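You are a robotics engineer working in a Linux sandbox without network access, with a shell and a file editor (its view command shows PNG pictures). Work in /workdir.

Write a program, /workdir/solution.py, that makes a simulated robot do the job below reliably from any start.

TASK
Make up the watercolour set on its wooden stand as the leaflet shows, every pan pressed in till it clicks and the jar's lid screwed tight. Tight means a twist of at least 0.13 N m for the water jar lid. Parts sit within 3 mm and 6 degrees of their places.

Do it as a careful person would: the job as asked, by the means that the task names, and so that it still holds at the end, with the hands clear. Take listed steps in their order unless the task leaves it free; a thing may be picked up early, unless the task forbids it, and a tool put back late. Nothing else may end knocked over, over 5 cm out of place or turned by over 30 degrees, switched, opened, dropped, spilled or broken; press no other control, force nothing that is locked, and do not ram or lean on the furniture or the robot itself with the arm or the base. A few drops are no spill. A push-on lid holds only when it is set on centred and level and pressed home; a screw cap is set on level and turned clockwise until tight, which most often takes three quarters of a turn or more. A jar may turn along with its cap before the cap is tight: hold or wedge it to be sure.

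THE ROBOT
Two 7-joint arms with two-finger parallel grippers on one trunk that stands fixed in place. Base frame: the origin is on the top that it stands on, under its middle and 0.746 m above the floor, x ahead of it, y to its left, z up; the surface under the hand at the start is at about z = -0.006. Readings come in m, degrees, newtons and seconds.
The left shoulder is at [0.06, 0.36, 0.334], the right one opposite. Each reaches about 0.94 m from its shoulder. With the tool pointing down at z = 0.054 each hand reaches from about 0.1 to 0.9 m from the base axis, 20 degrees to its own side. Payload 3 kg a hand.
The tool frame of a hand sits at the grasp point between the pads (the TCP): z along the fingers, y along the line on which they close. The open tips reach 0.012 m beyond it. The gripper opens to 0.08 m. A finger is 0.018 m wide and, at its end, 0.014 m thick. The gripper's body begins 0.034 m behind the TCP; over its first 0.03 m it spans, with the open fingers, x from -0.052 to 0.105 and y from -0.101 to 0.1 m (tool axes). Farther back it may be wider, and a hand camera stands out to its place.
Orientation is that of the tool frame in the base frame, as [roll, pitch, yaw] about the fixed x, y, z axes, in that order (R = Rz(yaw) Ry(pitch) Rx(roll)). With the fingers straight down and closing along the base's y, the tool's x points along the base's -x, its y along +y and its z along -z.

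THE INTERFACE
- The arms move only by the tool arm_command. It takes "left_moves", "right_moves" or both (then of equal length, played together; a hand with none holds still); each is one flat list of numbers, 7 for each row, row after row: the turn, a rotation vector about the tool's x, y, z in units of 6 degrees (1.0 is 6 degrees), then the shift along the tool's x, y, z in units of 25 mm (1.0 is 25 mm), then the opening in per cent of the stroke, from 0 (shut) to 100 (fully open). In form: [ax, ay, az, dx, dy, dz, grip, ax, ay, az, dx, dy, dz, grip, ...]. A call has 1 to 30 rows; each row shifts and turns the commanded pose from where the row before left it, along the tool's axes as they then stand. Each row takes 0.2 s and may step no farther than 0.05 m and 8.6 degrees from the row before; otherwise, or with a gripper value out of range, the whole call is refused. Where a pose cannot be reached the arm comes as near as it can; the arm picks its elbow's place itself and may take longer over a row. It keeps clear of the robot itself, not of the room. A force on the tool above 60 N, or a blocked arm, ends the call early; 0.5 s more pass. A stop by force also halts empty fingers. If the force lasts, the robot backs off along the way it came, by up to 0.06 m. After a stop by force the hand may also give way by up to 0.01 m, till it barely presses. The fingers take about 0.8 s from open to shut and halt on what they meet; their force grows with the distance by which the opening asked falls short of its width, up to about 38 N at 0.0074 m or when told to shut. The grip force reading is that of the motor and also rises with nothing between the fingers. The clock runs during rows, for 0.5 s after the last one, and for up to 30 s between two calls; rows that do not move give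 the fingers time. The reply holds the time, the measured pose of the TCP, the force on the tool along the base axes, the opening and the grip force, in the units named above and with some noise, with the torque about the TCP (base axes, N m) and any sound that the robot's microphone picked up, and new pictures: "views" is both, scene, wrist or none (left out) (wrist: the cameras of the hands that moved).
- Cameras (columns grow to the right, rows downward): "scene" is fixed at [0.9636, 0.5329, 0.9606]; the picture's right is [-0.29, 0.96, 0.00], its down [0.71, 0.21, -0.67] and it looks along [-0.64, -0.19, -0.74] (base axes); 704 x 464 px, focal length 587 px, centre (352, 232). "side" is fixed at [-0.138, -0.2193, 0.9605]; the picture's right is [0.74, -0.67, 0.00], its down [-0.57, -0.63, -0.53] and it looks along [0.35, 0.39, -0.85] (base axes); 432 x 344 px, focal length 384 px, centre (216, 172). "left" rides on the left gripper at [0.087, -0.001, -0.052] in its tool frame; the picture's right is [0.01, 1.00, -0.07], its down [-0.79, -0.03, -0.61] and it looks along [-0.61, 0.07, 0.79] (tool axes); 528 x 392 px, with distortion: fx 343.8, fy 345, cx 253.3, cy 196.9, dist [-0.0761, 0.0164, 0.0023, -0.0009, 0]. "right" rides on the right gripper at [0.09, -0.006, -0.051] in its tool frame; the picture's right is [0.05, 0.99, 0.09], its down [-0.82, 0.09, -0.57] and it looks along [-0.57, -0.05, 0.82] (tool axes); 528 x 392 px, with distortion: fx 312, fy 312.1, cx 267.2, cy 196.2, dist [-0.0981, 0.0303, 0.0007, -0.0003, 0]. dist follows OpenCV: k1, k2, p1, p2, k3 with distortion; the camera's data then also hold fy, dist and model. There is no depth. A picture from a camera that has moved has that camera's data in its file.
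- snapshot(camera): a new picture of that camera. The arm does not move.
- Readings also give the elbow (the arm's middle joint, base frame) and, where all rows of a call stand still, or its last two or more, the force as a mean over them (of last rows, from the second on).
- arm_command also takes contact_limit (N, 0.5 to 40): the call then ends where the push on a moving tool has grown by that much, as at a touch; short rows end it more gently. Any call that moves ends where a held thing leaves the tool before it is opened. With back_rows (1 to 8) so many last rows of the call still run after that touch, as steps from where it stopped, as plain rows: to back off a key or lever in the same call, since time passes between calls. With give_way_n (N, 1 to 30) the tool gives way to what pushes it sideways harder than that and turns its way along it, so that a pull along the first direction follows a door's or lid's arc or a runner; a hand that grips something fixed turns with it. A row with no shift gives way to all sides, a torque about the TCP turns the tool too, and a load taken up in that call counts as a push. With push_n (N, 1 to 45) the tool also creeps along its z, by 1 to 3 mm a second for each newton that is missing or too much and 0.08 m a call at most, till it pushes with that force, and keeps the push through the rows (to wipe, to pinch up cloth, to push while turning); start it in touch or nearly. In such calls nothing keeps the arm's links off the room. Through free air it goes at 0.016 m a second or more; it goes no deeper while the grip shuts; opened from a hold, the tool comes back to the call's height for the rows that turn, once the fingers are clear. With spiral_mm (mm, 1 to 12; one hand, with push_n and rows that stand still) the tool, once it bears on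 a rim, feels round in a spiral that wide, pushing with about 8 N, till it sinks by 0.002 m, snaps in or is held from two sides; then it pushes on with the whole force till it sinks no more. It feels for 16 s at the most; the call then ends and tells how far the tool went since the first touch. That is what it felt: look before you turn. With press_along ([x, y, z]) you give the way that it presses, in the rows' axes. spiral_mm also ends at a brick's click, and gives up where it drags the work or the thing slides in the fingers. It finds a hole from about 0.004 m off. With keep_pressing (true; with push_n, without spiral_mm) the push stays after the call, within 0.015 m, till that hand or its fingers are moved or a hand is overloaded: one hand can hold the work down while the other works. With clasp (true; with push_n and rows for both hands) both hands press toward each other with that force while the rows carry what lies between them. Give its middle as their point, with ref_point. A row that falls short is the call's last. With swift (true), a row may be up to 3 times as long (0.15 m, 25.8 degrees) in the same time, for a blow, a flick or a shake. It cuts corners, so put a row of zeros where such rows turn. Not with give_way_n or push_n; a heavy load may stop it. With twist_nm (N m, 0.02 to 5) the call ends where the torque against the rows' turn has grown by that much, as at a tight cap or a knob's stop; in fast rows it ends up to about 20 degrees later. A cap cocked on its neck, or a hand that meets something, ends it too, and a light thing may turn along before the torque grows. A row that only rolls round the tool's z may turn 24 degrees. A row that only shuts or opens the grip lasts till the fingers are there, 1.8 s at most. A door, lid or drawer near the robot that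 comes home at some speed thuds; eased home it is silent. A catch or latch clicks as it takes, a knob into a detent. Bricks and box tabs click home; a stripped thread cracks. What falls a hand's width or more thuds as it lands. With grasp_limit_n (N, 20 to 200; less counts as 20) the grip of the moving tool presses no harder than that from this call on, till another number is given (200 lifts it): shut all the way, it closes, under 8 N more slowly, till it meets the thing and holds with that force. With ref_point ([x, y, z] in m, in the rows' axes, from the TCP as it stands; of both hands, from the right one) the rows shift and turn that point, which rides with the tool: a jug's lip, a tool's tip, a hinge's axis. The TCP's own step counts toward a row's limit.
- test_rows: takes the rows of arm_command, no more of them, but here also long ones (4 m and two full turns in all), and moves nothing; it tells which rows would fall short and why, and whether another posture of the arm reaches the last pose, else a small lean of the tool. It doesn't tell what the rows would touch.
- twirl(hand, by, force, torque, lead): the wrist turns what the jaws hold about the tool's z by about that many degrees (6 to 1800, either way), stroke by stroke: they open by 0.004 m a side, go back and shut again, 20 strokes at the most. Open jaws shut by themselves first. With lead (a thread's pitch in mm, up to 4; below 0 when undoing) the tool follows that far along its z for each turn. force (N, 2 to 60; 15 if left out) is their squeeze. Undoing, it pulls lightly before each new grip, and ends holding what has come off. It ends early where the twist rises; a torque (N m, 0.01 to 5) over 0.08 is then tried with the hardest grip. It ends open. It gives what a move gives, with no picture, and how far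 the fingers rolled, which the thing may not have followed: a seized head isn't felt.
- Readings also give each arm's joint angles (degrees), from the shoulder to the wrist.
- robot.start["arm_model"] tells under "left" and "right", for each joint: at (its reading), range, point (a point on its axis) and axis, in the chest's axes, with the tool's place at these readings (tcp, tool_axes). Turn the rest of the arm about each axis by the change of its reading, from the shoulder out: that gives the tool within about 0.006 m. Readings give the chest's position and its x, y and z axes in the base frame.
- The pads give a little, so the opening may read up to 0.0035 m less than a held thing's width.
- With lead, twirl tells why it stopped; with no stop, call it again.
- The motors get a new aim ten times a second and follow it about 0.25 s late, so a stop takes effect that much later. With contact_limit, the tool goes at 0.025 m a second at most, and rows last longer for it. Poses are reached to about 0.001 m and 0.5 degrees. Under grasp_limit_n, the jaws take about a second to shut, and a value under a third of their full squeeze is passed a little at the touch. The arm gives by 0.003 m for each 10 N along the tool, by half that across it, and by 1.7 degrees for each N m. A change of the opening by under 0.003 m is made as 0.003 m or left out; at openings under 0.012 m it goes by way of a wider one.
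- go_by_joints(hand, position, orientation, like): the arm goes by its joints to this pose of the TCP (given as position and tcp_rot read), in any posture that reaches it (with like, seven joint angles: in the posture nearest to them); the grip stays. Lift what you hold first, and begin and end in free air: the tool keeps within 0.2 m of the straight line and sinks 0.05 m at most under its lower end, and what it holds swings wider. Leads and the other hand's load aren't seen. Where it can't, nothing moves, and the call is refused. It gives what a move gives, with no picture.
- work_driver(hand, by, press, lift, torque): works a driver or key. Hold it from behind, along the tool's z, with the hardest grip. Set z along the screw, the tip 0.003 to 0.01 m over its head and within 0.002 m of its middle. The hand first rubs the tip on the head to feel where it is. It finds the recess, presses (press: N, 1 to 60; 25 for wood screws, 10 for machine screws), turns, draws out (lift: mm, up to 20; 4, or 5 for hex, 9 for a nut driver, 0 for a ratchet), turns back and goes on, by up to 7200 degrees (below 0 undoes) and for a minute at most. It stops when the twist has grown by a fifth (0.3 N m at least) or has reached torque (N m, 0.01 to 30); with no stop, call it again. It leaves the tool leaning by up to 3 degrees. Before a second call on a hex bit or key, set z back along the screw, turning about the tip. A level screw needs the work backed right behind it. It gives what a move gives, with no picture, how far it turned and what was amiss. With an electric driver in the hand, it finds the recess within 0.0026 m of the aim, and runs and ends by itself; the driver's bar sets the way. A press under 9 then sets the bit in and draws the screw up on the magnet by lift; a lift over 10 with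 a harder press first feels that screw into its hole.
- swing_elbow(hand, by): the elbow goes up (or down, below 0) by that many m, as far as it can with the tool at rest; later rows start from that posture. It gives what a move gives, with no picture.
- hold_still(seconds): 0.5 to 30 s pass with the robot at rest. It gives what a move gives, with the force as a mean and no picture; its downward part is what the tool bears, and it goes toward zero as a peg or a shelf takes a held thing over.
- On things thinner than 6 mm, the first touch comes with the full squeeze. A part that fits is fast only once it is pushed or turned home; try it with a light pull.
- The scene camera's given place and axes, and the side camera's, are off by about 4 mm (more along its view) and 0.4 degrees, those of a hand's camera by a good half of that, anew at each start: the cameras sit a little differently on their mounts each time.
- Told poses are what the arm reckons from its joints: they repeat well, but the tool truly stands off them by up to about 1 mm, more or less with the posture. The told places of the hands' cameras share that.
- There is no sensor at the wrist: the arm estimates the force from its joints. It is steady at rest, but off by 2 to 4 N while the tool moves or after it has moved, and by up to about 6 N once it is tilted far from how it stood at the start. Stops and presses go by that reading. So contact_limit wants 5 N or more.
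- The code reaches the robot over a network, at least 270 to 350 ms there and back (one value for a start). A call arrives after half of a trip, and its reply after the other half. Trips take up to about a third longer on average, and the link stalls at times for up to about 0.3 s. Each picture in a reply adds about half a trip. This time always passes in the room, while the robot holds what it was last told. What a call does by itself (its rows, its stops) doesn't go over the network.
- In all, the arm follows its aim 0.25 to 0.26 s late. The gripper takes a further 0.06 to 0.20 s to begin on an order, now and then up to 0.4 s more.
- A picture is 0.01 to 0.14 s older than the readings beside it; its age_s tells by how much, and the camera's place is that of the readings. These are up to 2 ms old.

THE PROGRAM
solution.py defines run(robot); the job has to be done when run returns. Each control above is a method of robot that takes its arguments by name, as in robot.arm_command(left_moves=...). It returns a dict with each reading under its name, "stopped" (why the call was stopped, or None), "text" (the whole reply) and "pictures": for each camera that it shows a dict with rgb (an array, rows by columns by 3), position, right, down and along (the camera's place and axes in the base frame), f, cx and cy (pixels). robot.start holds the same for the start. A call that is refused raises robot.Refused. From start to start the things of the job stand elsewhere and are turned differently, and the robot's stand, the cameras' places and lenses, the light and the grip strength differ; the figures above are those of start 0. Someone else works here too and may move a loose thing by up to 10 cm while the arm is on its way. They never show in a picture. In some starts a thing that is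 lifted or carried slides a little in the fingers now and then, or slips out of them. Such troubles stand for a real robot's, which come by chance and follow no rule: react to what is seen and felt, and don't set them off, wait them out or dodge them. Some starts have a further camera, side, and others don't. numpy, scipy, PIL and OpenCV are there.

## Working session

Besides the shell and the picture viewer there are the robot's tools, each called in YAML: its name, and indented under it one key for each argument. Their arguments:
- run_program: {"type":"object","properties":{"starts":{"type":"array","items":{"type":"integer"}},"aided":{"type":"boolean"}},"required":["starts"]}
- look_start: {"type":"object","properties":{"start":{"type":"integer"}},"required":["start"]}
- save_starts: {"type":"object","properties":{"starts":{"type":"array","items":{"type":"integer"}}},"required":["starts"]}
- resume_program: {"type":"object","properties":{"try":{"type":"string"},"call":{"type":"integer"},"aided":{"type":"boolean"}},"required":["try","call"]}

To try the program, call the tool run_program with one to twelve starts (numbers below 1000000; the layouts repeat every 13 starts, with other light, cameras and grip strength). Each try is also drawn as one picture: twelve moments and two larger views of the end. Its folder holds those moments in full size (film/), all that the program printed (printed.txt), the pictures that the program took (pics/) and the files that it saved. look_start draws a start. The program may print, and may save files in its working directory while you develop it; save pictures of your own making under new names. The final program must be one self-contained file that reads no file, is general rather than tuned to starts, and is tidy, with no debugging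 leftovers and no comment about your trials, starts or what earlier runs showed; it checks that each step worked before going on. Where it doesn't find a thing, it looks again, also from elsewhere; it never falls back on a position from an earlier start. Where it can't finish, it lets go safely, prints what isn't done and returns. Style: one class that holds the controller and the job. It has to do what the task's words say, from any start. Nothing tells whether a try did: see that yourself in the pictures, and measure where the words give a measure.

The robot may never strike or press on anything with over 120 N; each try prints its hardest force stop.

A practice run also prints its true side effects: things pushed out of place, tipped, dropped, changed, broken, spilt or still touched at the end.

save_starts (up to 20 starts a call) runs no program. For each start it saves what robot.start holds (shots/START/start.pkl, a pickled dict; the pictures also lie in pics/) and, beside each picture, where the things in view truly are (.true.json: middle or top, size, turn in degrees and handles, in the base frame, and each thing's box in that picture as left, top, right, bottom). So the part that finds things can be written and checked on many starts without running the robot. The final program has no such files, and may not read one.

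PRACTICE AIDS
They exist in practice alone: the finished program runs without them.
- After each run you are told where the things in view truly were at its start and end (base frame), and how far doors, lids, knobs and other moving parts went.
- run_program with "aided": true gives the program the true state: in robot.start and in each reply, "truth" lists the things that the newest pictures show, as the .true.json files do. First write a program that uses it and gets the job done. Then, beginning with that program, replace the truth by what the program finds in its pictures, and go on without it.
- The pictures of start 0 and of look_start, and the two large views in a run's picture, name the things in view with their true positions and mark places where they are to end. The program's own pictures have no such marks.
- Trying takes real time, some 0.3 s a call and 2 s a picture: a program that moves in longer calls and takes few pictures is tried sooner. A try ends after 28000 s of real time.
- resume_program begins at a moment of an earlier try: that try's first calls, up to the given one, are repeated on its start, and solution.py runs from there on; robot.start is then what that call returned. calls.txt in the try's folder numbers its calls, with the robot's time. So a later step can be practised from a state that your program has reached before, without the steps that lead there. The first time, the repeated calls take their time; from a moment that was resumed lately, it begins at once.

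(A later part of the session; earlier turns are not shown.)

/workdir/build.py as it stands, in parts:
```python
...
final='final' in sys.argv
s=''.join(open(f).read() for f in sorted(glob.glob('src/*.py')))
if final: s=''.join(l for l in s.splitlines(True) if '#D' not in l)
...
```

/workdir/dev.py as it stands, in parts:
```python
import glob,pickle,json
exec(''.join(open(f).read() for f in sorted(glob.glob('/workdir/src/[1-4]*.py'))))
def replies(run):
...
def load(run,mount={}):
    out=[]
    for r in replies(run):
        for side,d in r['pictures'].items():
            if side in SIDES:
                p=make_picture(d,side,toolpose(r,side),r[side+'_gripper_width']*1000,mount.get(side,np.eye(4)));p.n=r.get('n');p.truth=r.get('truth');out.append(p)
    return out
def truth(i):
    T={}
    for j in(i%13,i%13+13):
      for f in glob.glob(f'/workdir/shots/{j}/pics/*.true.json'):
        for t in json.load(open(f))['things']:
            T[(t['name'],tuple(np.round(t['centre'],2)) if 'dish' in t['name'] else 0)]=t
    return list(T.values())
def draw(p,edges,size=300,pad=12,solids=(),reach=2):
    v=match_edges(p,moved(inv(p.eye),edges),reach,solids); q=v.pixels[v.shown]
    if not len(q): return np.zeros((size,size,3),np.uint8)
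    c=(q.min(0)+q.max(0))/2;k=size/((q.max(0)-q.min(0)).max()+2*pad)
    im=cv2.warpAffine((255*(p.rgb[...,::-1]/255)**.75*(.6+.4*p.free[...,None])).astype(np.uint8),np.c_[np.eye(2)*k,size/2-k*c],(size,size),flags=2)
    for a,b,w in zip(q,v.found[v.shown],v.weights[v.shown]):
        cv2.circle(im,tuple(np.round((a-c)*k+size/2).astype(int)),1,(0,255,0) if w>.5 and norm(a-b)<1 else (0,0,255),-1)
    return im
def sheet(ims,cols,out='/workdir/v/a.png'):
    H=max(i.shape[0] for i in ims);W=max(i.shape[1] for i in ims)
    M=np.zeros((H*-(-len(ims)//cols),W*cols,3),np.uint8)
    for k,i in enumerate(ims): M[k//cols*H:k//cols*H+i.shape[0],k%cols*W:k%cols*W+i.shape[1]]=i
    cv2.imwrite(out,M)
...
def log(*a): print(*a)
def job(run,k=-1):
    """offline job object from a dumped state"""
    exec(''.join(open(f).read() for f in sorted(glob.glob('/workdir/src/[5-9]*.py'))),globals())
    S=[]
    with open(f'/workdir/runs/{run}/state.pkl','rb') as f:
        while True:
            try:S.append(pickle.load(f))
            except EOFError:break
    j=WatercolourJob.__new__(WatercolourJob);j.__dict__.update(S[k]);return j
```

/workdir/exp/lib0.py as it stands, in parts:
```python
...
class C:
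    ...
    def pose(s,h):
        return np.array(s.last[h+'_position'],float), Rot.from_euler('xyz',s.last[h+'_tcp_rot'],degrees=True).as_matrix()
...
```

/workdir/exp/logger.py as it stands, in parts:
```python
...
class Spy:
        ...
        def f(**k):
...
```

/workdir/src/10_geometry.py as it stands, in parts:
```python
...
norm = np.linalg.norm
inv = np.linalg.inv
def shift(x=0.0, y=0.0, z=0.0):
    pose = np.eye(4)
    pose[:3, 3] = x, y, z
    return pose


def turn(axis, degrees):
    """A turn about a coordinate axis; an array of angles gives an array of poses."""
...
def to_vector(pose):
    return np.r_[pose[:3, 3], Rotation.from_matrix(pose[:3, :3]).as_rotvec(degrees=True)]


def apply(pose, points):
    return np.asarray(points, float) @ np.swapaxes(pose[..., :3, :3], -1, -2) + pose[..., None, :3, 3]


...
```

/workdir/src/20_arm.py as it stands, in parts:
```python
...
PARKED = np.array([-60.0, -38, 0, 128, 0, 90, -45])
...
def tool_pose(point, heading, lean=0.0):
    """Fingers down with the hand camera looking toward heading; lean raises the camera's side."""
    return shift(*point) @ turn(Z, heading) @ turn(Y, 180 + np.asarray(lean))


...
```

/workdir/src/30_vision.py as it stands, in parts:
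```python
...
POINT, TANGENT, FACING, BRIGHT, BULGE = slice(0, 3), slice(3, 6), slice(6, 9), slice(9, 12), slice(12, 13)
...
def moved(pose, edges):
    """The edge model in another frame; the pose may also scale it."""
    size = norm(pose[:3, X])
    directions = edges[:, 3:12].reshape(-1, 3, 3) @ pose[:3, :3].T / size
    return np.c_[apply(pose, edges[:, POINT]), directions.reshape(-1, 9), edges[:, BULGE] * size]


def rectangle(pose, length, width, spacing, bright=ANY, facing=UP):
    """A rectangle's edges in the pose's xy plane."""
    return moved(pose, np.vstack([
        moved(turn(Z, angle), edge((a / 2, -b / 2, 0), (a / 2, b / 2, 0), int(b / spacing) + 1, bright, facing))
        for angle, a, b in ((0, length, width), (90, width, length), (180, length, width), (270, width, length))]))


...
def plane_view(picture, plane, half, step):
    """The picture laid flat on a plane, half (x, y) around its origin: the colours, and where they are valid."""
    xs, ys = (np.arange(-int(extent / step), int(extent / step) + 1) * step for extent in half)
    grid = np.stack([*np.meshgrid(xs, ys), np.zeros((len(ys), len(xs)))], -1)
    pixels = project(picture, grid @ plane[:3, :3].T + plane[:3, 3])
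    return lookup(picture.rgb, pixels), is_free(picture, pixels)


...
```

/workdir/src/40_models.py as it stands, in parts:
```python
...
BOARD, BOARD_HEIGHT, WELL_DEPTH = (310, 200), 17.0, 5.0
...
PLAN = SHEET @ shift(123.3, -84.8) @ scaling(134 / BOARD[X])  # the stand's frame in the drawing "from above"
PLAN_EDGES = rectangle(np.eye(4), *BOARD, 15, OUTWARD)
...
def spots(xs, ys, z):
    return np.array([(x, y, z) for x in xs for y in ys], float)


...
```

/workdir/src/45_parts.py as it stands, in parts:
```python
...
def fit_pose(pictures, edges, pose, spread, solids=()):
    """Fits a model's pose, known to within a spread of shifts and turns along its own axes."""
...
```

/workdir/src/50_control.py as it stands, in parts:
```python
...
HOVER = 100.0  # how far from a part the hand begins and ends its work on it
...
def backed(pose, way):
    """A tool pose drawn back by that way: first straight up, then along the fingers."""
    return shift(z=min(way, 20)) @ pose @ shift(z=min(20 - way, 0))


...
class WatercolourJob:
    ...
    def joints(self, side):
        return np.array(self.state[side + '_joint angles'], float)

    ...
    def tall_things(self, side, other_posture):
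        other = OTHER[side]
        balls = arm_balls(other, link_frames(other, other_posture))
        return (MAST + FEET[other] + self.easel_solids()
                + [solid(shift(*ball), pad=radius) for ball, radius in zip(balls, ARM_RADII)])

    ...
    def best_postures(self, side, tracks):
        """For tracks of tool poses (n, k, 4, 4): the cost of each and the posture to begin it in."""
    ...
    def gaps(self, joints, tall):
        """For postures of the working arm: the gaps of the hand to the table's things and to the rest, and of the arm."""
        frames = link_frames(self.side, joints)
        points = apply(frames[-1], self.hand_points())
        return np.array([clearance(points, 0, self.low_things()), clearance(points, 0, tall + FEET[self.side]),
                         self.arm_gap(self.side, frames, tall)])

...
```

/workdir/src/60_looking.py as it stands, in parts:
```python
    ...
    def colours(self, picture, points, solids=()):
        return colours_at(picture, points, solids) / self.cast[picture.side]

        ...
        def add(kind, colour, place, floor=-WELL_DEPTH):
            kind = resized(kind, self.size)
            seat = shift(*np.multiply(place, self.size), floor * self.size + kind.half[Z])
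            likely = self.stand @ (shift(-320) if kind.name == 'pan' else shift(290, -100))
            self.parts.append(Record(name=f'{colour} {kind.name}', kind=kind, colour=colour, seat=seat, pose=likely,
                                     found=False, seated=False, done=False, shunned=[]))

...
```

run_program:
  starts: [4,6,7,9,10,11,12,21]

```text
start 4: the program ran to its end; ended at 160 s after 64 calls; force stops 0; side effects: none; picture: runs/009_start4/film.png
truly, at the start (base frame, m): wooden paint stand middle [0.319, 0.111, 0.017], turned -89.0 degrees; mixing dish middle [0.111, -0.084, 0.01], turned -12.0 degrees; mixing dish middle [0.184, -0.178, 0.01], turned -31.0 degrees; square water jar middle [0.101, -0.161, 0.024], turned -84.0 degrees; block eraser middle [0.291, -0.146, 0.009], turned -32.0 degrees; red round brush middle [0.514, -0.224, 0.021], turned -118.0 degrees; blue wash brush middle [0.439, -0.183, 0.021], turned -118.0 degrees; yellow sketching pencil middle [0.477, -0.202, 0.021], turned -118.0 degrees; white paint pan middle [0.329, 0.349, 0.015], turned -85.0 degrees; yellow paint pan middle [0.255, 0.399, 0.015], turned -85.0 degrees; grey paint pan middle [0.324, 0.405, 0.015], turned -85.0 degrees; red paint pan middle [0.319, 0.461, 0.015], turned -85.0 degrees; pink paint pan middle [0.245, 0.511, 0.015], turned -85.0 degrees; orange paint pan middle [0.393, 0.411, 0.015], turned -85.0 degrees; blue paint pan middle [0.261, 0.342, 0.015], turned -85.0 degrees; green paint pan middle [0.314, 0.518, 0.015], turned -85.0 degrees
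truly, at the end (base frame, m): wooden paint stand middle [0.319, 0.111, 0.017], turned -89.0 degrees; mixing dish middle [0.111, -0.084, 0.01], turned -12.0 degrees; mixing dish middle [0.184, -0.178, 0.01], turned -31.0 degrees; square water jar middle [0.101, -0.161, 0.024], turned -84.0 degrees; block eraser middle [0.291, -0.146, 0.009], turned -32.0 degrees; red round brush middle [0.514, -0.224, 0.021], turned -118.0 degrees; blue wash brush middle [0.439, -0.183, 0.021], turned -118.0 degrees; yellow sketching pencil middle [0.477, -0.202, 0.021], turned -118.0 degrees; white paint pan middle [0.329, 0.349, 0.015], turned -85.0 degrees; yellow paint pan middle [0.255, 0.399, 0.015], turned -85.0 degrees; grey paint pan middle [0.324, 0.405, 0.015], turned -85.0 degrees; red paint pan middle [0.319, 0.461, 0.015], turned -85.0 degrees; pink paint pan middle [0.245, 0.511, 0.015], turned -85.0 degrees; orange paint pan middle [0.393, 0.411, 0.015], turned -85.0 degrees; blue paint pan middle [0.261, 0.342, 0.015], turned -85.0 degrees; green paint pan middle [0.314, 0.518, 0.015], turned -85.0 degrees

start 6: the program ran to its end; ended at 156 s after 63 calls; force stops 0; side effects: none; picture: runs/009_start6/film.png
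truly, at the start (base frame, m): wooden paint stand middle [0.265, 0.2, 0.01], turned -84.0 degrees; mixing dish middle [0.181, -0.022, 0.003], turned -16.0 degrees; mixing dish middle [0.1, -0.091, 0.003], turned 11.0 degrees; square water jar middle [0.182, -0.118, 0.017], turned -52.0 degrees; block eraser middle [0.306, -0.056, 0.002], turned 25.0 degrees; red round brush middle [0.469, -0.077, 0.014], turned -92.0 degrees; blue wash brush middle [0.385, -0.073, 0.014], turned -92.0 degrees; yellow sketching pencil middle [0.427, -0.073, 0.014], turned -92.0 degrees; white paint pan middle [0.238, 0.433, 0.009], turned -81.0 degrees; yellow paint pan middle [0.166, 0.475, 0.009], turned -81.0 degrees; orange paint pan middle [0.293, 0.495, 0.009], turned -81.0 degrees; red paint pan middle [0.221, 0.537, 0.009], turned -81.0 degrees; pink paint pan middle [0.15, 0.579, 0.009], turned -81.0 degrees; green paint pan middle [0.213, 0.588, 0.009], turned -81.0 degrees; blue paint pan middle [0.174, 0.423, 0.009], turned -81.0 degrees; grey paint pan middle [0.23, 0.485, 0.009], turned -81.0 degrees
truly, at the end (base frame, m): wooden paint stand middle [0.265, 0.2, 0.01], turned -84.0 degrees; mixing dish middle [0.181, -0.022, 0.003], turned -16.0 degrees; mixing dish middle [0.1, -0.091, 0.003], turned 11.0 degrees; square water jar middle [0.182, -0.118, 0.017], turned -52.0 degrees; block eraser middle [0.306, -0.056, 0.002], turned 25.0 degrees; red round brush middle [0.469, -0.077, 0.014], turned -92.0 degrees; blue wash brush middle [0.385, -0.073, 0.014], turned -92.0 degrees; yellow sketching pencil middle [0.427, -0.073, 0.014], turned -92.0 degrees; white paint pan middle [0.238, 0.433, 0.009], turned -81.0 degrees; yellow paint pan middle [0.166, 0.475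, 0.009], turned -81.0 degrees; orange paint pan middle [0.293, 0.495, 0.009], turned -81.0 degrees; red paint pan middle [0.221, 0.537, 0.009], turned -81.0 degrees; pink paint pan middle [0.15, 0.579, 0.009], turned -81.0 degrees; green paint pan middle [0.213, 0.588, 0.009], turned -81.0 degrees; blue paint pan middle [0.174, 0.423, 0.009], turned -81.0 degrees; grey paint pan middle [0.23, 0.485, 0.009], turned -81.0 degrees

start 7: the program ran to its end; ended at 48 s after 22 calls; force stops 0; side effects: none; picture: runs/009_start7/film.png
truly, at the start (base frame, m): wooden paint stand middle [0.308, -0.163, 0.008], turned -97.0 degrees; mixing dish middle [0.184, -0.391, 0.001], turned -2.0 degrees; mixing dish middle [0.228, -0.468, 0.001], turned -2.0 degrees; square water jar middle [0.302, -0.583, 0.015], turned -101.0 degrees; block eraser middle [0.285, -0.393, 0.0], turned 7.0 degrees; red round brush middle [0.461, -0.517, 0.012], turned -98.0 degrees; blue wash brush middle [0.376, -0.505, 0.012], turned -98.0 degrees; yellow sketching pencil middle [0.419, -0.509, 0.012], turned -98.0 degrees; white paint pan middle [0.272, 0.1, 0.007], turned -93.0 degrees; yellow paint pan middle [0.213, 0.155, 0.007], turned -93.0 degrees; grey paint pan middle [0.275, 0.151, 0.007], turned -93.0 degrees; red paint pan middle [0.278, 0.201, 0.007], turned -93.0 degrees; pink paint pan middle [0.219, 0.256, 0.007], turned -93.0 degrees; green paint pan middle [0.281, 0.252, 0.007], turned -93.0 degrees; blue paint pan middle [0.21, 0.104, 0.007], turned -93.0 degrees; teal paint pan middle [0.334, 0.097, 0.007], turned -93.0 degrees
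truly, at the end (base frame, m): wooden paint stand middle [0.308, -0.163, 0.008], turned -97.0 degrees; mixing dish middle [0.184, -0.391, 0.001], turned -2.0 degrees; mixing dish middle [0.228, -0.468, 0.001], turned -2.0 degrees; square water jar middle [0.302, -0.583, 0.015], turned -101.0 degrees; block eraser middle [0.285, -0.393, 0.0], turned 7.0 degrees; red round brush middle [0.461, -0.517, 0.012], turned -98.0 degrees; blue wash brush middle [0.376, -0.505, 0.012], turned -98.0 degrees; yellow sketching pencil middle [0.419, -0.509, 0.012], turned -98.0 degrees; white paint pan middle [0.272, 0.1, 0.007], turned -93.0 degrees; yellow paint pan middle [0.213, 0.155, 0.007], turned -93.0 degrees; grey paint pan middle [0.275, 0.151, 0.007], turned -93.0 degrees; red paint pan middle [0.278, 0.201, 0.007], turned -93.0 degrees; pink paint pan middle [0.219, 0.256, 0.007], turned -93.0 degrees; green paint pan middle [0.281, 0.252, 0.007], turned -93.0 degrees; blue paint pan middle [0.21, 0.104, 0.007], turned -93.0 degrees; teal paint pan middle [0.334, 0.097, 0.007], turned -93.0 degrees

start 9: the program ran to its end; ended at 49 s after 22 calls; force stops 0; side effects: none; picture: runs/009_start9/film.png
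truly, at the start (base frame, m): wooden paint stand middle [0.289, -0.155, 0.008], turned -92.0 degrees; mixing dish middle [0.074, -0.243, 0.001], turned 6.0 degrees; mixing dish middle [0.19, -0.392, 0.001], turned -25.0 degrees; square water jar middle [0.12, -0.468, 0.015], turned -97.0 degrees; block eraser middle [0.263, -0.414, 0.0], turned 7.0 degrees; red round brush middle [0.413, -0.47, 0.012], turned -94.0 degrees; blue wash brush middle [0.329, -0.465, 0.012], turned -94.0 degrees; yellow sketching pencil middle [0.37, -0.465, 0.012], turned -94.0 degrees; white paint pan middle [0.274, 0.113, 0.007], turned -107.0 degrees; yellow paint pan middle [0.223, 0.189, 0.007], turned -107.0 degrees; purple paint pan middle [0.393, 0.26, 0.007], turned -107.0 degrees; red paint pan middle [0.308, 0.225, 0.007], turned -107.0 degrees; pink paint pan middle [0.256, 0.301, 0.007], turned -107.0 degrees; orange paint pan middle [0.36, 0.148, 0.007], turned -107.0 degrees; blue paint pan middle [0.206, 0.133, 0.007], turned -107.0 degrees; teal paint pan middle [0.343, 0.092, 0.007], turned -107.0 degrees
truly, at the end (base frame, m): wooden paint stand middle [0.289, -0.155, 0.008], turned -92.0 degrees; mixing dish middle [0.074, -0.243, 0.001], turned 6.0 degrees; mixing dish middle [0.19, -0.392, 0.001], turned -25.0 degrees; square water jar middle [0.12, -0.468, 0.015], turned -97.0 degrees; block eraser middle [0.263, -0.414, 0.0], turned 7.0 degrees; red round brush middle [0.413, -0.47, 0.012], turned -94.0 degrees; blue wash brush middle [0.329, -0.465, 0.012], turned -94.0 degrees; yellow sketching pencil middle [0.37, -0.465, 0.012], turned -94.0 degrees; white paint pan middle [0.274, 0.113, 0.007], turned -107.0 degrees; yellow paint pan middle [0.223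, 0.189, 0.007], turned -107.0 degrees; purple paint pan middle [0.393, 0.26, 0.007], turned -107.0 degrees; red paint pan middle [0.308, 0.225, 0.007], turned -107.0 degrees; pink paint pan middle [0.256, 0.301, 0.007], turned -107.0 degrees; orange paint pan middle [0.36, 0.148, 0.007], turned -107.0 degrees; blue paint pan middle [0.206, 0.133, 0.007], turned -107.0 degrees; teal paint pan middle [0.343, 0.092, 0.007], turned -107.0 degrees

start 10: the program ran to its end; ended at 168 s after 66 calls; force stops 0; side effects: none; picture: runs/009_start10/film.png
truly, at the start (base frame, m): wooden paint stand middle [0.28, 0.138, 0.01], turned -96.0 degrees; mixing dish middle [0.099, 0.024, 0.003], turned 12.0 degrees; mixing dish middle [0.308, -0.175, 0.003], turned -11.0 degrees; square water jar middle [0.038, -0.223, 0.017], turned -81.0 degrees; block eraser middle [0.171, -0.14, 0.002], turned -31.0 degrees; red round brush middle [0.477, -0.202, 0.014], turned -93.0 degrees; blue wash brush middle [0.394, -0.198, 0.014], turned -93.0 degrees; yellow sketching pencil middle [0.436, -0.198, 0.014], turned -93.0 degrees; white paint pan middle [0.329, 0.351, 0.009], turned -94.0 degrees; yellow paint pan middle [0.269, 0.407, 0.009], turned -94.0 degrees; grey paint pan middle [0.332, 0.403, 0.009], turned -94.0 degrees; red paint pan middle [0.336, 0.455, 0.009], turned -94.0 degrees; pink paint pan middle [0.276, 0.511, 0.009], turned -94.0 degrees; orange paint pan middle [0.396, 0.399, 0.009], turned -94.0 degrees; blue paint pan middle [0.265, 0.355, 0.009], turned -94.0 degrees; green paint pan middle [0.339, 0.507, 0.009], turned -94.0 degrees
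truly, at the end (base frame, m): wooden paint stand middle [0.28, 0.138, 0.01], turned -96.0 degrees; mixing dish middle [0.099, 0.024, 0.003], turned 12.0 degrees; mixing dish middle [0.308, -0.175, 0.003], turned -11.0 degrees; square water jar middle [0.038, -0.223, 0.017], turned -81.0 degrees; block eraser middle [0.171, -0.14, 0.002], turned -31.0 degrees; red round brush middle [0.477, -0.202, 0.014], turned -93.0 degrees; blue wash brush middle [0.394, -0.198, 0.014], turned -93.0 degrees; yellow sketching pencil middle [0.436, -0.198, 0.014], turned -93.0 degrees; white paint pan middle [0.329, 0.351, 0.009], turned -94.0 degrees; yellow paint pan middle [0.269, 0.407, 0.009], turned -94.0 degrees; grey paint pan middle [0.332, 0.403, 0.009], turned -94.0 degrees; red paint pan middle [0.336, 0.455, 0.009], turned -94.0 degrees; pink paint pan middle [0.276, 0.511, 0.009], turned -94.0 degrees; orange paint pan middle [0.396, 0.399, 0.009], turned -94.0 degrees; blue paint pan middle [0.265, 0.355, 0.009], turned -94.0 degrees; green paint pan middle [0.339, 0.507, 0.009], turned -94.0 degrees

start 11: the program ran to its end; ended at 165 s after 65 calls; force stops 0; side effects: none; picture: runs/009_start11/film.png
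truly, at the start (base frame, m): wooden paint stand middle [0.312, -0.083, 0.01], turned -85.0 degrees; mixing dish middle [0.105, -0.22, 0.004], turned 28.0 degrees; mixing dish middle [0.215, -0.358, 0.004], turned 17.0 degrees; square water jar middle [0.302, -0.496, 0.018], turned -114.0 degrees; block eraser middle [0.309, -0.316, 0.002], turned 13.0 degrees; red round brush middle [0.515, -0.39, 0.015], turned -82.0 degrees; blue wash brush middle [0.432, -0.402, 0.015], turned -82.0 degrees; yellow sketching pencil middle [0.473, -0.394, 0.015], turned -82.0 degrees; white paint pan middle [0.265, 0.17, 0.009], turned -104.0 degrees; yellow paint pan middle [0.212, 0.241, 0.009], turned -104.0 degrees; orange paint pan middle [0.346, 0.209, 0.009], turned -104.0 degrees; red paint pan middle [0.292, 0.28, 0.009], turned -104.0 degrees; pink paint pan middle [0.238, 0.351, 0.009], turned -104.0 degrees; purple paint pan middle [0.372, 0.319, 0.009], turned -104.0 degrees; blue paint pan middle [0.198, 0.187, 0.009], turned -104.0 degrees; grey paint pan middle [0.279, 0.225, 0.009], turned -104.0 degrees
truly, at the end (base frame, m): wooden paint stand middle [0.312, -0.083, 0.01], turned -85.0 degrees; mixing dish middle [0.105, -0.22, 0.004], turned 28.0 degrees; mixing dish middle [0.215, -0.358, 0.004], turned 17.0 degrees; square water jar middle [0.302, -0.496, 0.018], turned -114.0 degrees; block eraser middle [0.309, -0.316, 0.002], turned 13.0 degrees; red round brush middle [0.515, -0.39, 0.015], turned -82.0 degrees; blue wash brush middle [0.432, -0.402, 0.015], turned -82.0 degrees; yellow sketching pencil middle [0.473, -0.394, 0.015], turned -82.0 degrees; white paint pan middle [0.265, 0.17, 0.009], turned -104.0 degrees; yellow paint pan middle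 [0.212, 0.241, 0.009], turned -104.0 degrees; orange paint pan middle [0.346, 0.209, 0.009], turned -104.0 degrees; red paint pan middle [0.292, 0.28, 0.009], turned -104.0 degrees; pink paint pan middle [0.238, 0.351, 0.009], turned -104.0 degrees; purple paint pan middle [0.372, 0.319, 0.009], turned -104.0 degrees; blue paint pan middle [0.198, 0.187, 0.009], turned -104.0 degrees; grey paint pan middle [0.279, 0.225, 0.009], turned -104.0 degrees

start 12: the program ran to its end; ended at 159 s after 62 calls; force stops 0; side effects: none; picture: runs/009_start12/film.png
truly, at the start (base frame, m): wooden paint stand middle [0.352, -0.086, 0.011], turned -91.0 degrees; mixing dish middle [0.166, -0.287, 0.005], turned -21.0 degrees; mixing dish middle [0.179, -0.379, 0.005], turned 3.0 degrees; square water jar middle [0.214, -0.496, 0.018], turned -62.0 degrees; block eraser middle [0.259, -0.333, 0.004], turned -29.0 degrees; red round brush middle [0.439, -0.395, 0.015], turned -91.0 degrees; blue wash brush middle [0.358, -0.394, 0.015], turned -91.0 degrees; yellow sketching pencil middle [0.398, -0.393, 0.015], turned -91.0 degrees; white paint pan middle [0.321, 0.187, 0.01], turned -74.0 degrees; yellow paint pan middle [0.248, 0.218, 0.01], turned -74.0 degrees; orange paint pan middle [0.366, 0.252, 0.01], turned -74.0 degrees; red paint pan middle [0.293, 0.283, 0.01], turned -74.0 degrees; pink paint pan middle [0.221, 0.314, 0.01], turned -74.0 degrees; purple paint pan middle [0.338, 0.348, 0.01], turned -74.0 degrees; blue paint pan middle [0.262, 0.17, 0.01], turned -74.0 degrees; grey paint pan middle [0.307, 0.235, 0.01], turned -74.0 degrees
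truly, at the end (base frame, m): wooden paint stand middle [0.352, -0.086, 0.011], turned -91.0 degrees; mixing dish middle [0.166, -0.287, 0.005], turned -21.0 degrees; mixing dish middle [0.179, -0.379, 0.005], turned 3.0 degrees; square water jar middle [0.214, -0.496, 0.018], turned -62.0 degrees; block eraser middle [0.259, -0.333, 0.004], turned -29.0 degrees; red round brush middle [0.439, -0.395, 0.015], turned -91.0 degrees; blue wash brush middle [0.358, -0.394, 0.015], turned -91.0 degrees; yellow sketching pencil middle [0.398, -0.393, 0.015], turned -91.0 degrees; white paint pan middle [0.321, 0.187, 0.01], turned -74.0 degrees; yellow paint pan middle [0.248, 0.218, 0.01], turned -74.0 degrees; orange paint pan middle [0.366, 0.252, 0.01], turned -74.0 degrees; red paint pan middle [0.293, 0.283, 0.01], turned -74.0 degrees; pink paint pan middle [0.221, 0.314, 0.01], turned -74.0 degrees; purple paint pan middle [0.338, 0.348, 0.01], turned -74.0 degrees; blue paint pan middle [0.262, 0.17, 0.01], turned -74.0 degrees; grey paint pan middle [0.307, 0.235, 0.01], turned -74.0 degrees

start 21: the program ran to its end; ended at 187 s after 73 calls; force stops 0; side effects: none; picture: runs/009_start21/film.png
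truly, at the start (base frame, m): wooden paint stand middle [0.253, 0.217, 0.006], turned -135.0 degrees; mixing dish middle [0.016, 0.137, 0.0], turned -16.0 degrees; mixing dish middle [0.075, 0.065, 0.0], turned -68.0 degrees; square water jar middle [-0.089, 0.03, 0.013], turned -162.0 degrees; block eraser middle [0.145, -0.003, -0.001], turned -53.0 degrees; red round brush middle [0.188, -0.195, 0.01], turned -167.0 degrees; blue wash brush middle [0.17, -0.119, 0.01], turned -167.0 degrees; yellow sketching pencil middle [0.181, -0.157, 0.01], turned -167.0 degrees; white paint pan middle [0.359, 0.45, 0.005], turned -147.0 degrees; yellow paint pan middle [0.367, 0.528, 0.005], turned -147.0 degrees; teal paint pan middle [0.393, 0.399, 0.005], turned -147.0 degrees; red paint pan middle [0.442, 0.505, 0.005], turned -147.0 degrees; pink paint pan middle [0.45, 0.583, 0.005], turned -147.0 degrees; purple paint pan middle [0.518, 0.481, 0.005], turned -147.0 degrees; blue paint pan middle [0.325, 0.501, 0.005], turned -147.0 degrees; green paint pan middle [0.484, 0.532, 0.005], turned -147.0 degrees
truly, at the end (base frame, m): wooden paint stand middle [0.253, 0.217, 0.006], turned -135.0 degrees; mixing dish middle [0.016, 0.137, 0.0], turned -16.0 degrees; mixing dish middle [0.075, 0.065, 0.0], turned -68.0 degrees; square water jar middle [-0.089, 0.03, 0.013], turned -162.0 degrees; block eraser middle [0.145, -0.003, -0.001], turned -53.0 degrees; red round brush middle [0.188, -0.195, 0.01], turned -167.0 degrees; blue wash brush middle [0.17, -0.119, 0.01], turned -167.0 degrees; yellow sketching pencil middle [0.181, -0.157, 0.01], turned -167.0 degrees; white paint pan middle [0.359, 0.45, 0.005], turned -147.0 degrees; yellow paint pan middle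 [0.367, 0.528, 0.005], turned -147.0 degrees; teal paint pan middle [0.393, 0.399, 0.005], turned -147.0 degrees; red paint pan middle [0.442, 0.505, 0.005], turned -147.0 degrees; pink paint pan middle [0.45, 0.583, 0.005], turned -147.0 degrees; purple paint pan middle [0.518, 0.481, 0.005], turned -147.0 degrees; blue paint pan middle [0.325, 0.501, 0.005], turned -147.0 degrees; green paint pan middle [0.484, 0.532, 0.005], turned -147.0 degrees
```

```bash
cd /workdir && cat > chk.py <<'E'
from dev import *
import sys
names='blue yellow black pink white grey red green teal orange brown purple'.split()
def true_parts(i):
    L=truth(i);T={t['name']:t for t in L};ks=[k for k,n in enumerate(names) if n+' paint pan' in T]
    G=np.linalg.lstsq([[1,k%4,k//4] for k in ks],[np.array(T[names[k]+' paint pan']['centre'])*1000 for k in ks])[0]
    out=[(n+' pan',shift(*(G[0]+G[1]*(k%4)+G[2]*(k//4)))@turn(Z,T['blue paint pan']['yaw'])) for k,n in enumerate(names)]
    N={'block eraser':'pale pink eraser','mixing dish':'white dish','square water jar':'light blue jar','yellow sketching pencil':'yellow pencil','blue wash brush':'blue brush','red round brush':'red brush'}
    return out+[(N[t['name']],shift(*np.array(t['centre'])*1000)@turn(Z,t['yaw'])) for t in L if t['name'] in N]
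if __name__=='__main__':
  for r in sys.argv[1:]:
    r=r.split('/')[-1];j=job(r,0);T=true_parts(int(r.split('start')[1]));o=[];e=[]
    for p in j.parts:
        c=[t for n,t in T if n==p.name]
        if not p.found:o.append(p.name+' MISSING')
        elif c:
            d=min((to_vector(inv(t)@p.pose) for t in c),key=lambda d:norm(d[:3]));s=p.kind.symmetry;a=0 if p.kind.round else (d[5]+s/2)%s-s/2
            if p.kind.long:d[0]/=3
            e.append(np.abs(np.r_[d[:3],a]))
            if norm(d[:3])>3.5 or abs(a)>3:o.append(f'{p.name} {d[:3].round(1)} {a:.0f}')
    print(r,np.median(e,0) if e else '',o)
E
python chk.py runs/009*; grep -hE 'felt' runs/009*/log.txt | tr '\n' ' '; grep -E 'NO VIEW|REFUSED|Error|AGAIN' runs/009*/log.txt | cut -c6-170; grep -h leaflet runs/009*/log.txt | tr -d "',"; tail -22 runs/009_start7/log.txt | cut -c1-200
```

```text
009_start10 [0.61 0.38 0.84 0.1 ] ['red brush [-1.4 -0.6  2. ] 180']
009_start11 [1.14 0.53 1.52 0.37] ['orange pan [ 1.5 -3.5  2.6] 1']
009_start12 [0.27 0.29 1.19 0.13] ['yellow pencil [-2.3 -0.3  3.6] 0', 'red brush [-1.8 -0.5  2.6] -180']
009_start21 [0.34 0.44 1.16 0.44] []
009_start4 [0.17 0.46 1.14 0.19] ['pink pan [2.9 1.  2. ] 1']
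009_start6 [0.17 0.48 0.63 0.2 ] []
009_start7  []
009_start9  []
felt 11.93 11.91 felt 11.75 12.21 felt 12.39 10.93 felt 12.63 11.77 felt 13.04 12.74 felt 12.83 11.8 felt 7.96 7.64 felt 7.98 9.25 felt 18.24 17.6 felt 18.5 17.24 felt 11.5 11.21 felt 11.51 11.96 009_start7/log.txt:    raise RuntimeError(trouble)
009_start7/log.txt:RuntimeError: the arm has no clear way
009_start9/log.txt:    raise RuntimeError(trouble)
009_start9/log.txt:RuntimeError: the arm has no clear way
leaflet 1. [-3.05 -2.33 -3.1  -0.11 -0.01 -0.17] [white yellow grey red pink orange blue green teal brown purple black] 22.63 [yellow blue red] 10.06
leaflet 1. [-1.32  3.91  2.64 -0.03 -0.22 -0.08] [white yellow orange red pink purple blue grey green brown teal black] 22.08 [yellow blue red] 16.92
leaflet 1. [-0.69  2.97  2.4   0.22 -0.27 -0.13] [white yellow orange red pink purple blue grey green brown teal black] 25. [yellow blue red] 15.61
leaflet 1. [-4.69 -5.59 -0.19 -0.09  0.08  0.11] [white yellow teal red pink purple blue green grey brown orange black] 14.79 [yellow blue red] 1.81
leaflet 1. [-2.2   1.75  2.83  0.08 -0.15 -0.18] [white yellow grey red pink orange blue green teal brown purple black] 25.31 [yellow blue red] 12.64
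leaflet 1. [-2.3  -2.14 -1.24  0.16  0.08  0.1 ] [white yellow orange red pink green blue grey purple brown teal black] 19.15 [yellow blue red] 13.54
  File "solution.py", line 1129, in run
    try: j.take_stock()
         ~~~~~~~~~~~~^^
  File "solution.py", line 1086, in take_stock
    self.measure_stand(side)
    ~~~~~~~~~~~~~~~~~~^^^^^^
  File "solution.py", line 951, in measure_stand
    self.stand[Z, 3] = self.feel_stand()
                       ~~~~~~~~~~~~~~~^^
  File "solution.py", line 929, in feel_stand
    self.travel(starts[costs.argmin()])
    ~~~~~~~~~~~^^^^^^^^^^^^^^^^^^^^^^^^
  File "solution.py", line 826, in travel
    for stop in self.route(goal, refused):
                ~~~~~~~~~~^^^^^^^^^^^^^^^
  File "solution.py", line 810, in route
    require(before[1] >= 0, 'the arm has no clear way')
    ~~~~~~~^^^^^^^^^^^^^^^^^^^^^^^^^^^^^^^^^^^^^^^^^^^^
  File "solution.py", line 625, in require
    raise RuntimeError(trouble)
RuntimeError: the arm has no clear way
```

```bash
cd /workdir && grep -E 'go_by' runs/009_start7/log.txt | tail -3 | cut -c1-170; cat > t5.py <<'E'
from dev import *
for r in('009_start7','009_start9'):
    j=job(r);side=j.side
    poses = [tool_pose((j.stand @ shift(45, 25, 12))[:3, 3], heading) for heading in range(0, 360, 30)]
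    costs, starts = j.best_postures(side, np.array([[backed(pose, HOVER), pose] for pose in poses]));print(costs);g=starts[costs.argmin()];q=j.joints(side)
    tall=j.tall_things(side,PARKED);print(q,g);print(j.gaps(q+np.linspace(0,1,12)[:,None]*(g-q),tall).round())
ims=[]
for r in('009_start10','009_start12','009_start21'):
    j=job(r);P=load(r,j.mount);n=[l for l in open(f'runs/{r}/log.txt')]
    def pic(key):
        k=[i for i,l in enumerate(n) if key in l][0];k=int([l for l in n[:k] if l.startswith('  #')][-1].split()[0][1:]);return [p for p in P if p.n==k][0]
    p=pic('leaflet');f=fit_pose([p],PLAN_EDGES,j.easel@PLAN,(8,8,5,1,1,1));ims.append(plane_view(p,f.pose,(170,115),.85)[0][::-1,:,::-1].astype(np.uint8))
    paper=np.median(j.colours(p,apply(f.pose, rectangle(np.eye(4), *np.add(BOARD, 12), 20)[:, POINT])),0)
    print(paper,{q.colour[:3]+q.kind.name[:2]:tuple(map(int,np.median(j.colours(p,apply(f.pose@shift(*q.seat[:2,3]/j.size),spots((-4,0,4),[0],0))),0)/paper*200)) for q in sorted(j.parts,key=lambda q:q.colour) if q.kind.name=='pan' or q.kind.long})
    q=[q for q in j.parts if q.name=='red brush'][0];ims.append(draw(pic('found red brush'),moved(q.pose,q.kind.edges),400))
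sheet(ims[::2]+ims[1::2],3)
E
python t5.py
```

```text
  #17 39s/42 go_by r [ 304.9 -142.8  180. ] [-180.  -25. -142.] F [-3. -2.  2.] w 80. q [ 41.  -8.   0. 151.   1.  63.   2.] dq 2  
  #19 42s/45 go_by r [288.3 -98.9 116.2] [-180.  -12.  -81.] F [-0. -1.  3.] w 80. q [ 46.  -3.   5. 160. -16.  32. -34.] dq 7  
  #21 46s/47 go_by r [ 327.4 -228.   103.3] [180. -35. 158.] F [-2.  1.  0.] w 80. q [-10.   3.  27. 156.  25.  53.  18.] dq 4  Traceback (most recent call last):
  File "/workdir/t5.py", line 5, in <module>
    costs, starts = j.best_postures(side, np.array([[backed(pose, HOVER), pose] for pose in poses]));print(costs);g=starts[costs.argmin()];q=j.joints(side)
                                                     ^^^^^^
NameError: name 'backed' is not defined
```

View /workdir/v/a.png

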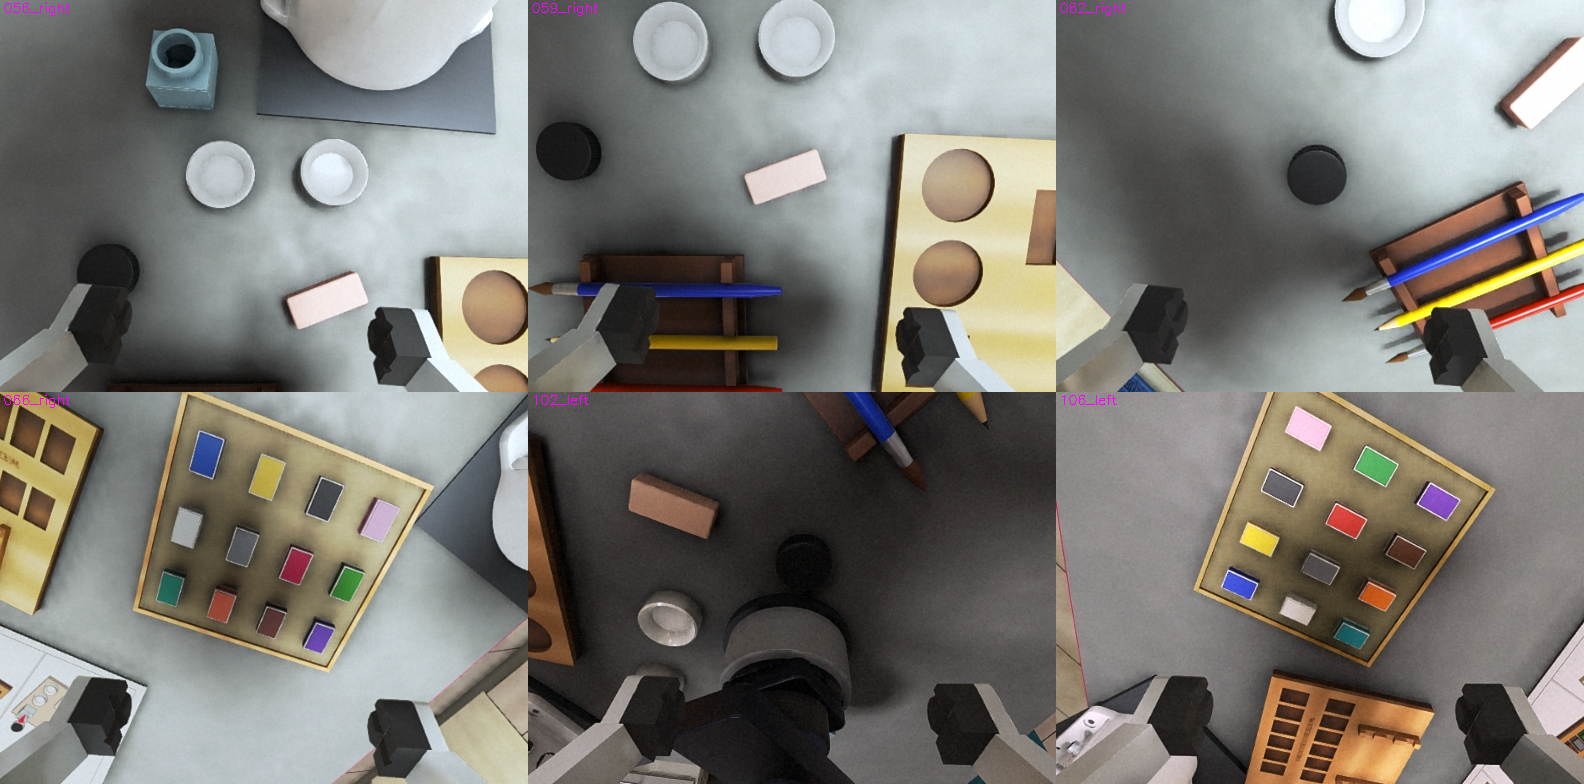

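```bash
cd /workdir && python - <<'E'
s=open('dev.py').read()
s=s.replace("src/[1-4]*.py","src/*.py").replace("    exec(''.join(open(f).read() for f in sorted(glob.glob('/workdir/src/[5-9]*.py'))),globals())\n","")
open('dev.py','w').write(s)
E
python t5.py
```

```text
[2.4  2.31 2.4  2.31 2.41 2.4  3.15 3.52 2.49 2.31 2.4  2.31]
[-10.5   2.8  26.7 155.6  24.6  53.2  17.8] [ 143.16   54.21  -94.03  166.     76.33   56.38 -110.  ]
[[ 43.  15. -13. -37. -45. -45. -45. -45. -45. -33.   8.  60.]
 [ 60.  60.  60.  60.  55.  33.  28.  32.  56.  60.  60.  60.]
 [ 60.  60.  60.  60.  44.  33.  23.  33.  59.  49.  22.  43.]]
[3.09 3.24 3.09 3.25 3.19 3.4  4.01 4.54 3.18 3.24 3.09 3.24]
[ 26.   -4.1 -12.4 163.6  35.1  49.5  21.4] [147.85  62.08 -93.84 167.32  79.68  63.65 -78.  ]
[[ 44.  18.  -4. -22. -36. -44. -47. -43. -31. -10.  21.  60.]
 [ 60.  60.  60.  58.  48.  31.  21.  27.  43.  60.  60.  60.]
 [ 60.  60.  60.  60.  54.  34.  23.  24.  38.  19.  21.  40.]]
[145.83 139.3  134.65] {'blapa': (11, 10, 11), 'blupa': (20, 43, 116), 'blubr': (15, 28, 78), 'bropa': (39, 20, 17), 'grepa': (43, 42, 41), 'orapa': (95, 30, 20), 'pinpa': (89, 34, 59), 'purpa': (27, 14, 46), 'redpa': (69, 7, 20), 'redbr': (79, 11, 25), 'teapa': (11, 67, 54), 'whipa': (132, 129, 124), 'yelpa': (112, 74, 12), 'yelpe': (164, 117, 30)}
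[168.2  163.68 158.71] {'blapa': (13, 13, 14), 'blupa': (26, 37, 102), 'blubr': (20, 28, 72), 'bropa': (34, 19, 13), 'grepa': (54, 55, 56), 'orapa': (88, 36, 14), 'pinpa': (91, 41, 50), 'purpa': (30, 17, 43), 'redpa': (65, 13, 13), 'redbr': (66, 15, 14), 'teapa': (13, 47, 45), 'whipa': (124, 120, 111), 'yelpa': (98, 71, 13), 'yelpe': (145, 114, 32)}
[139.29 133.56 128.96] {'blapa': (17, 18, 15), 'blupa': (32, 49, 141), 'blubr': (35, 52, 157), 'bropa': (40, 20, 14), 'grepa': (57, 57, 57), 'orapa': (101, 37, 11), 'pinpa': (127, 55, 81), 'purpa': (36, 19, 61), 'redpa': (112, 25, 31), 'redbr': (147, 32, 41), 'teapa': (21, 89, 85), 'whipa': (216, 219, 211), 'yelpa': (190, 146, 29), 'yelpe': (241, 196, 43)}
```

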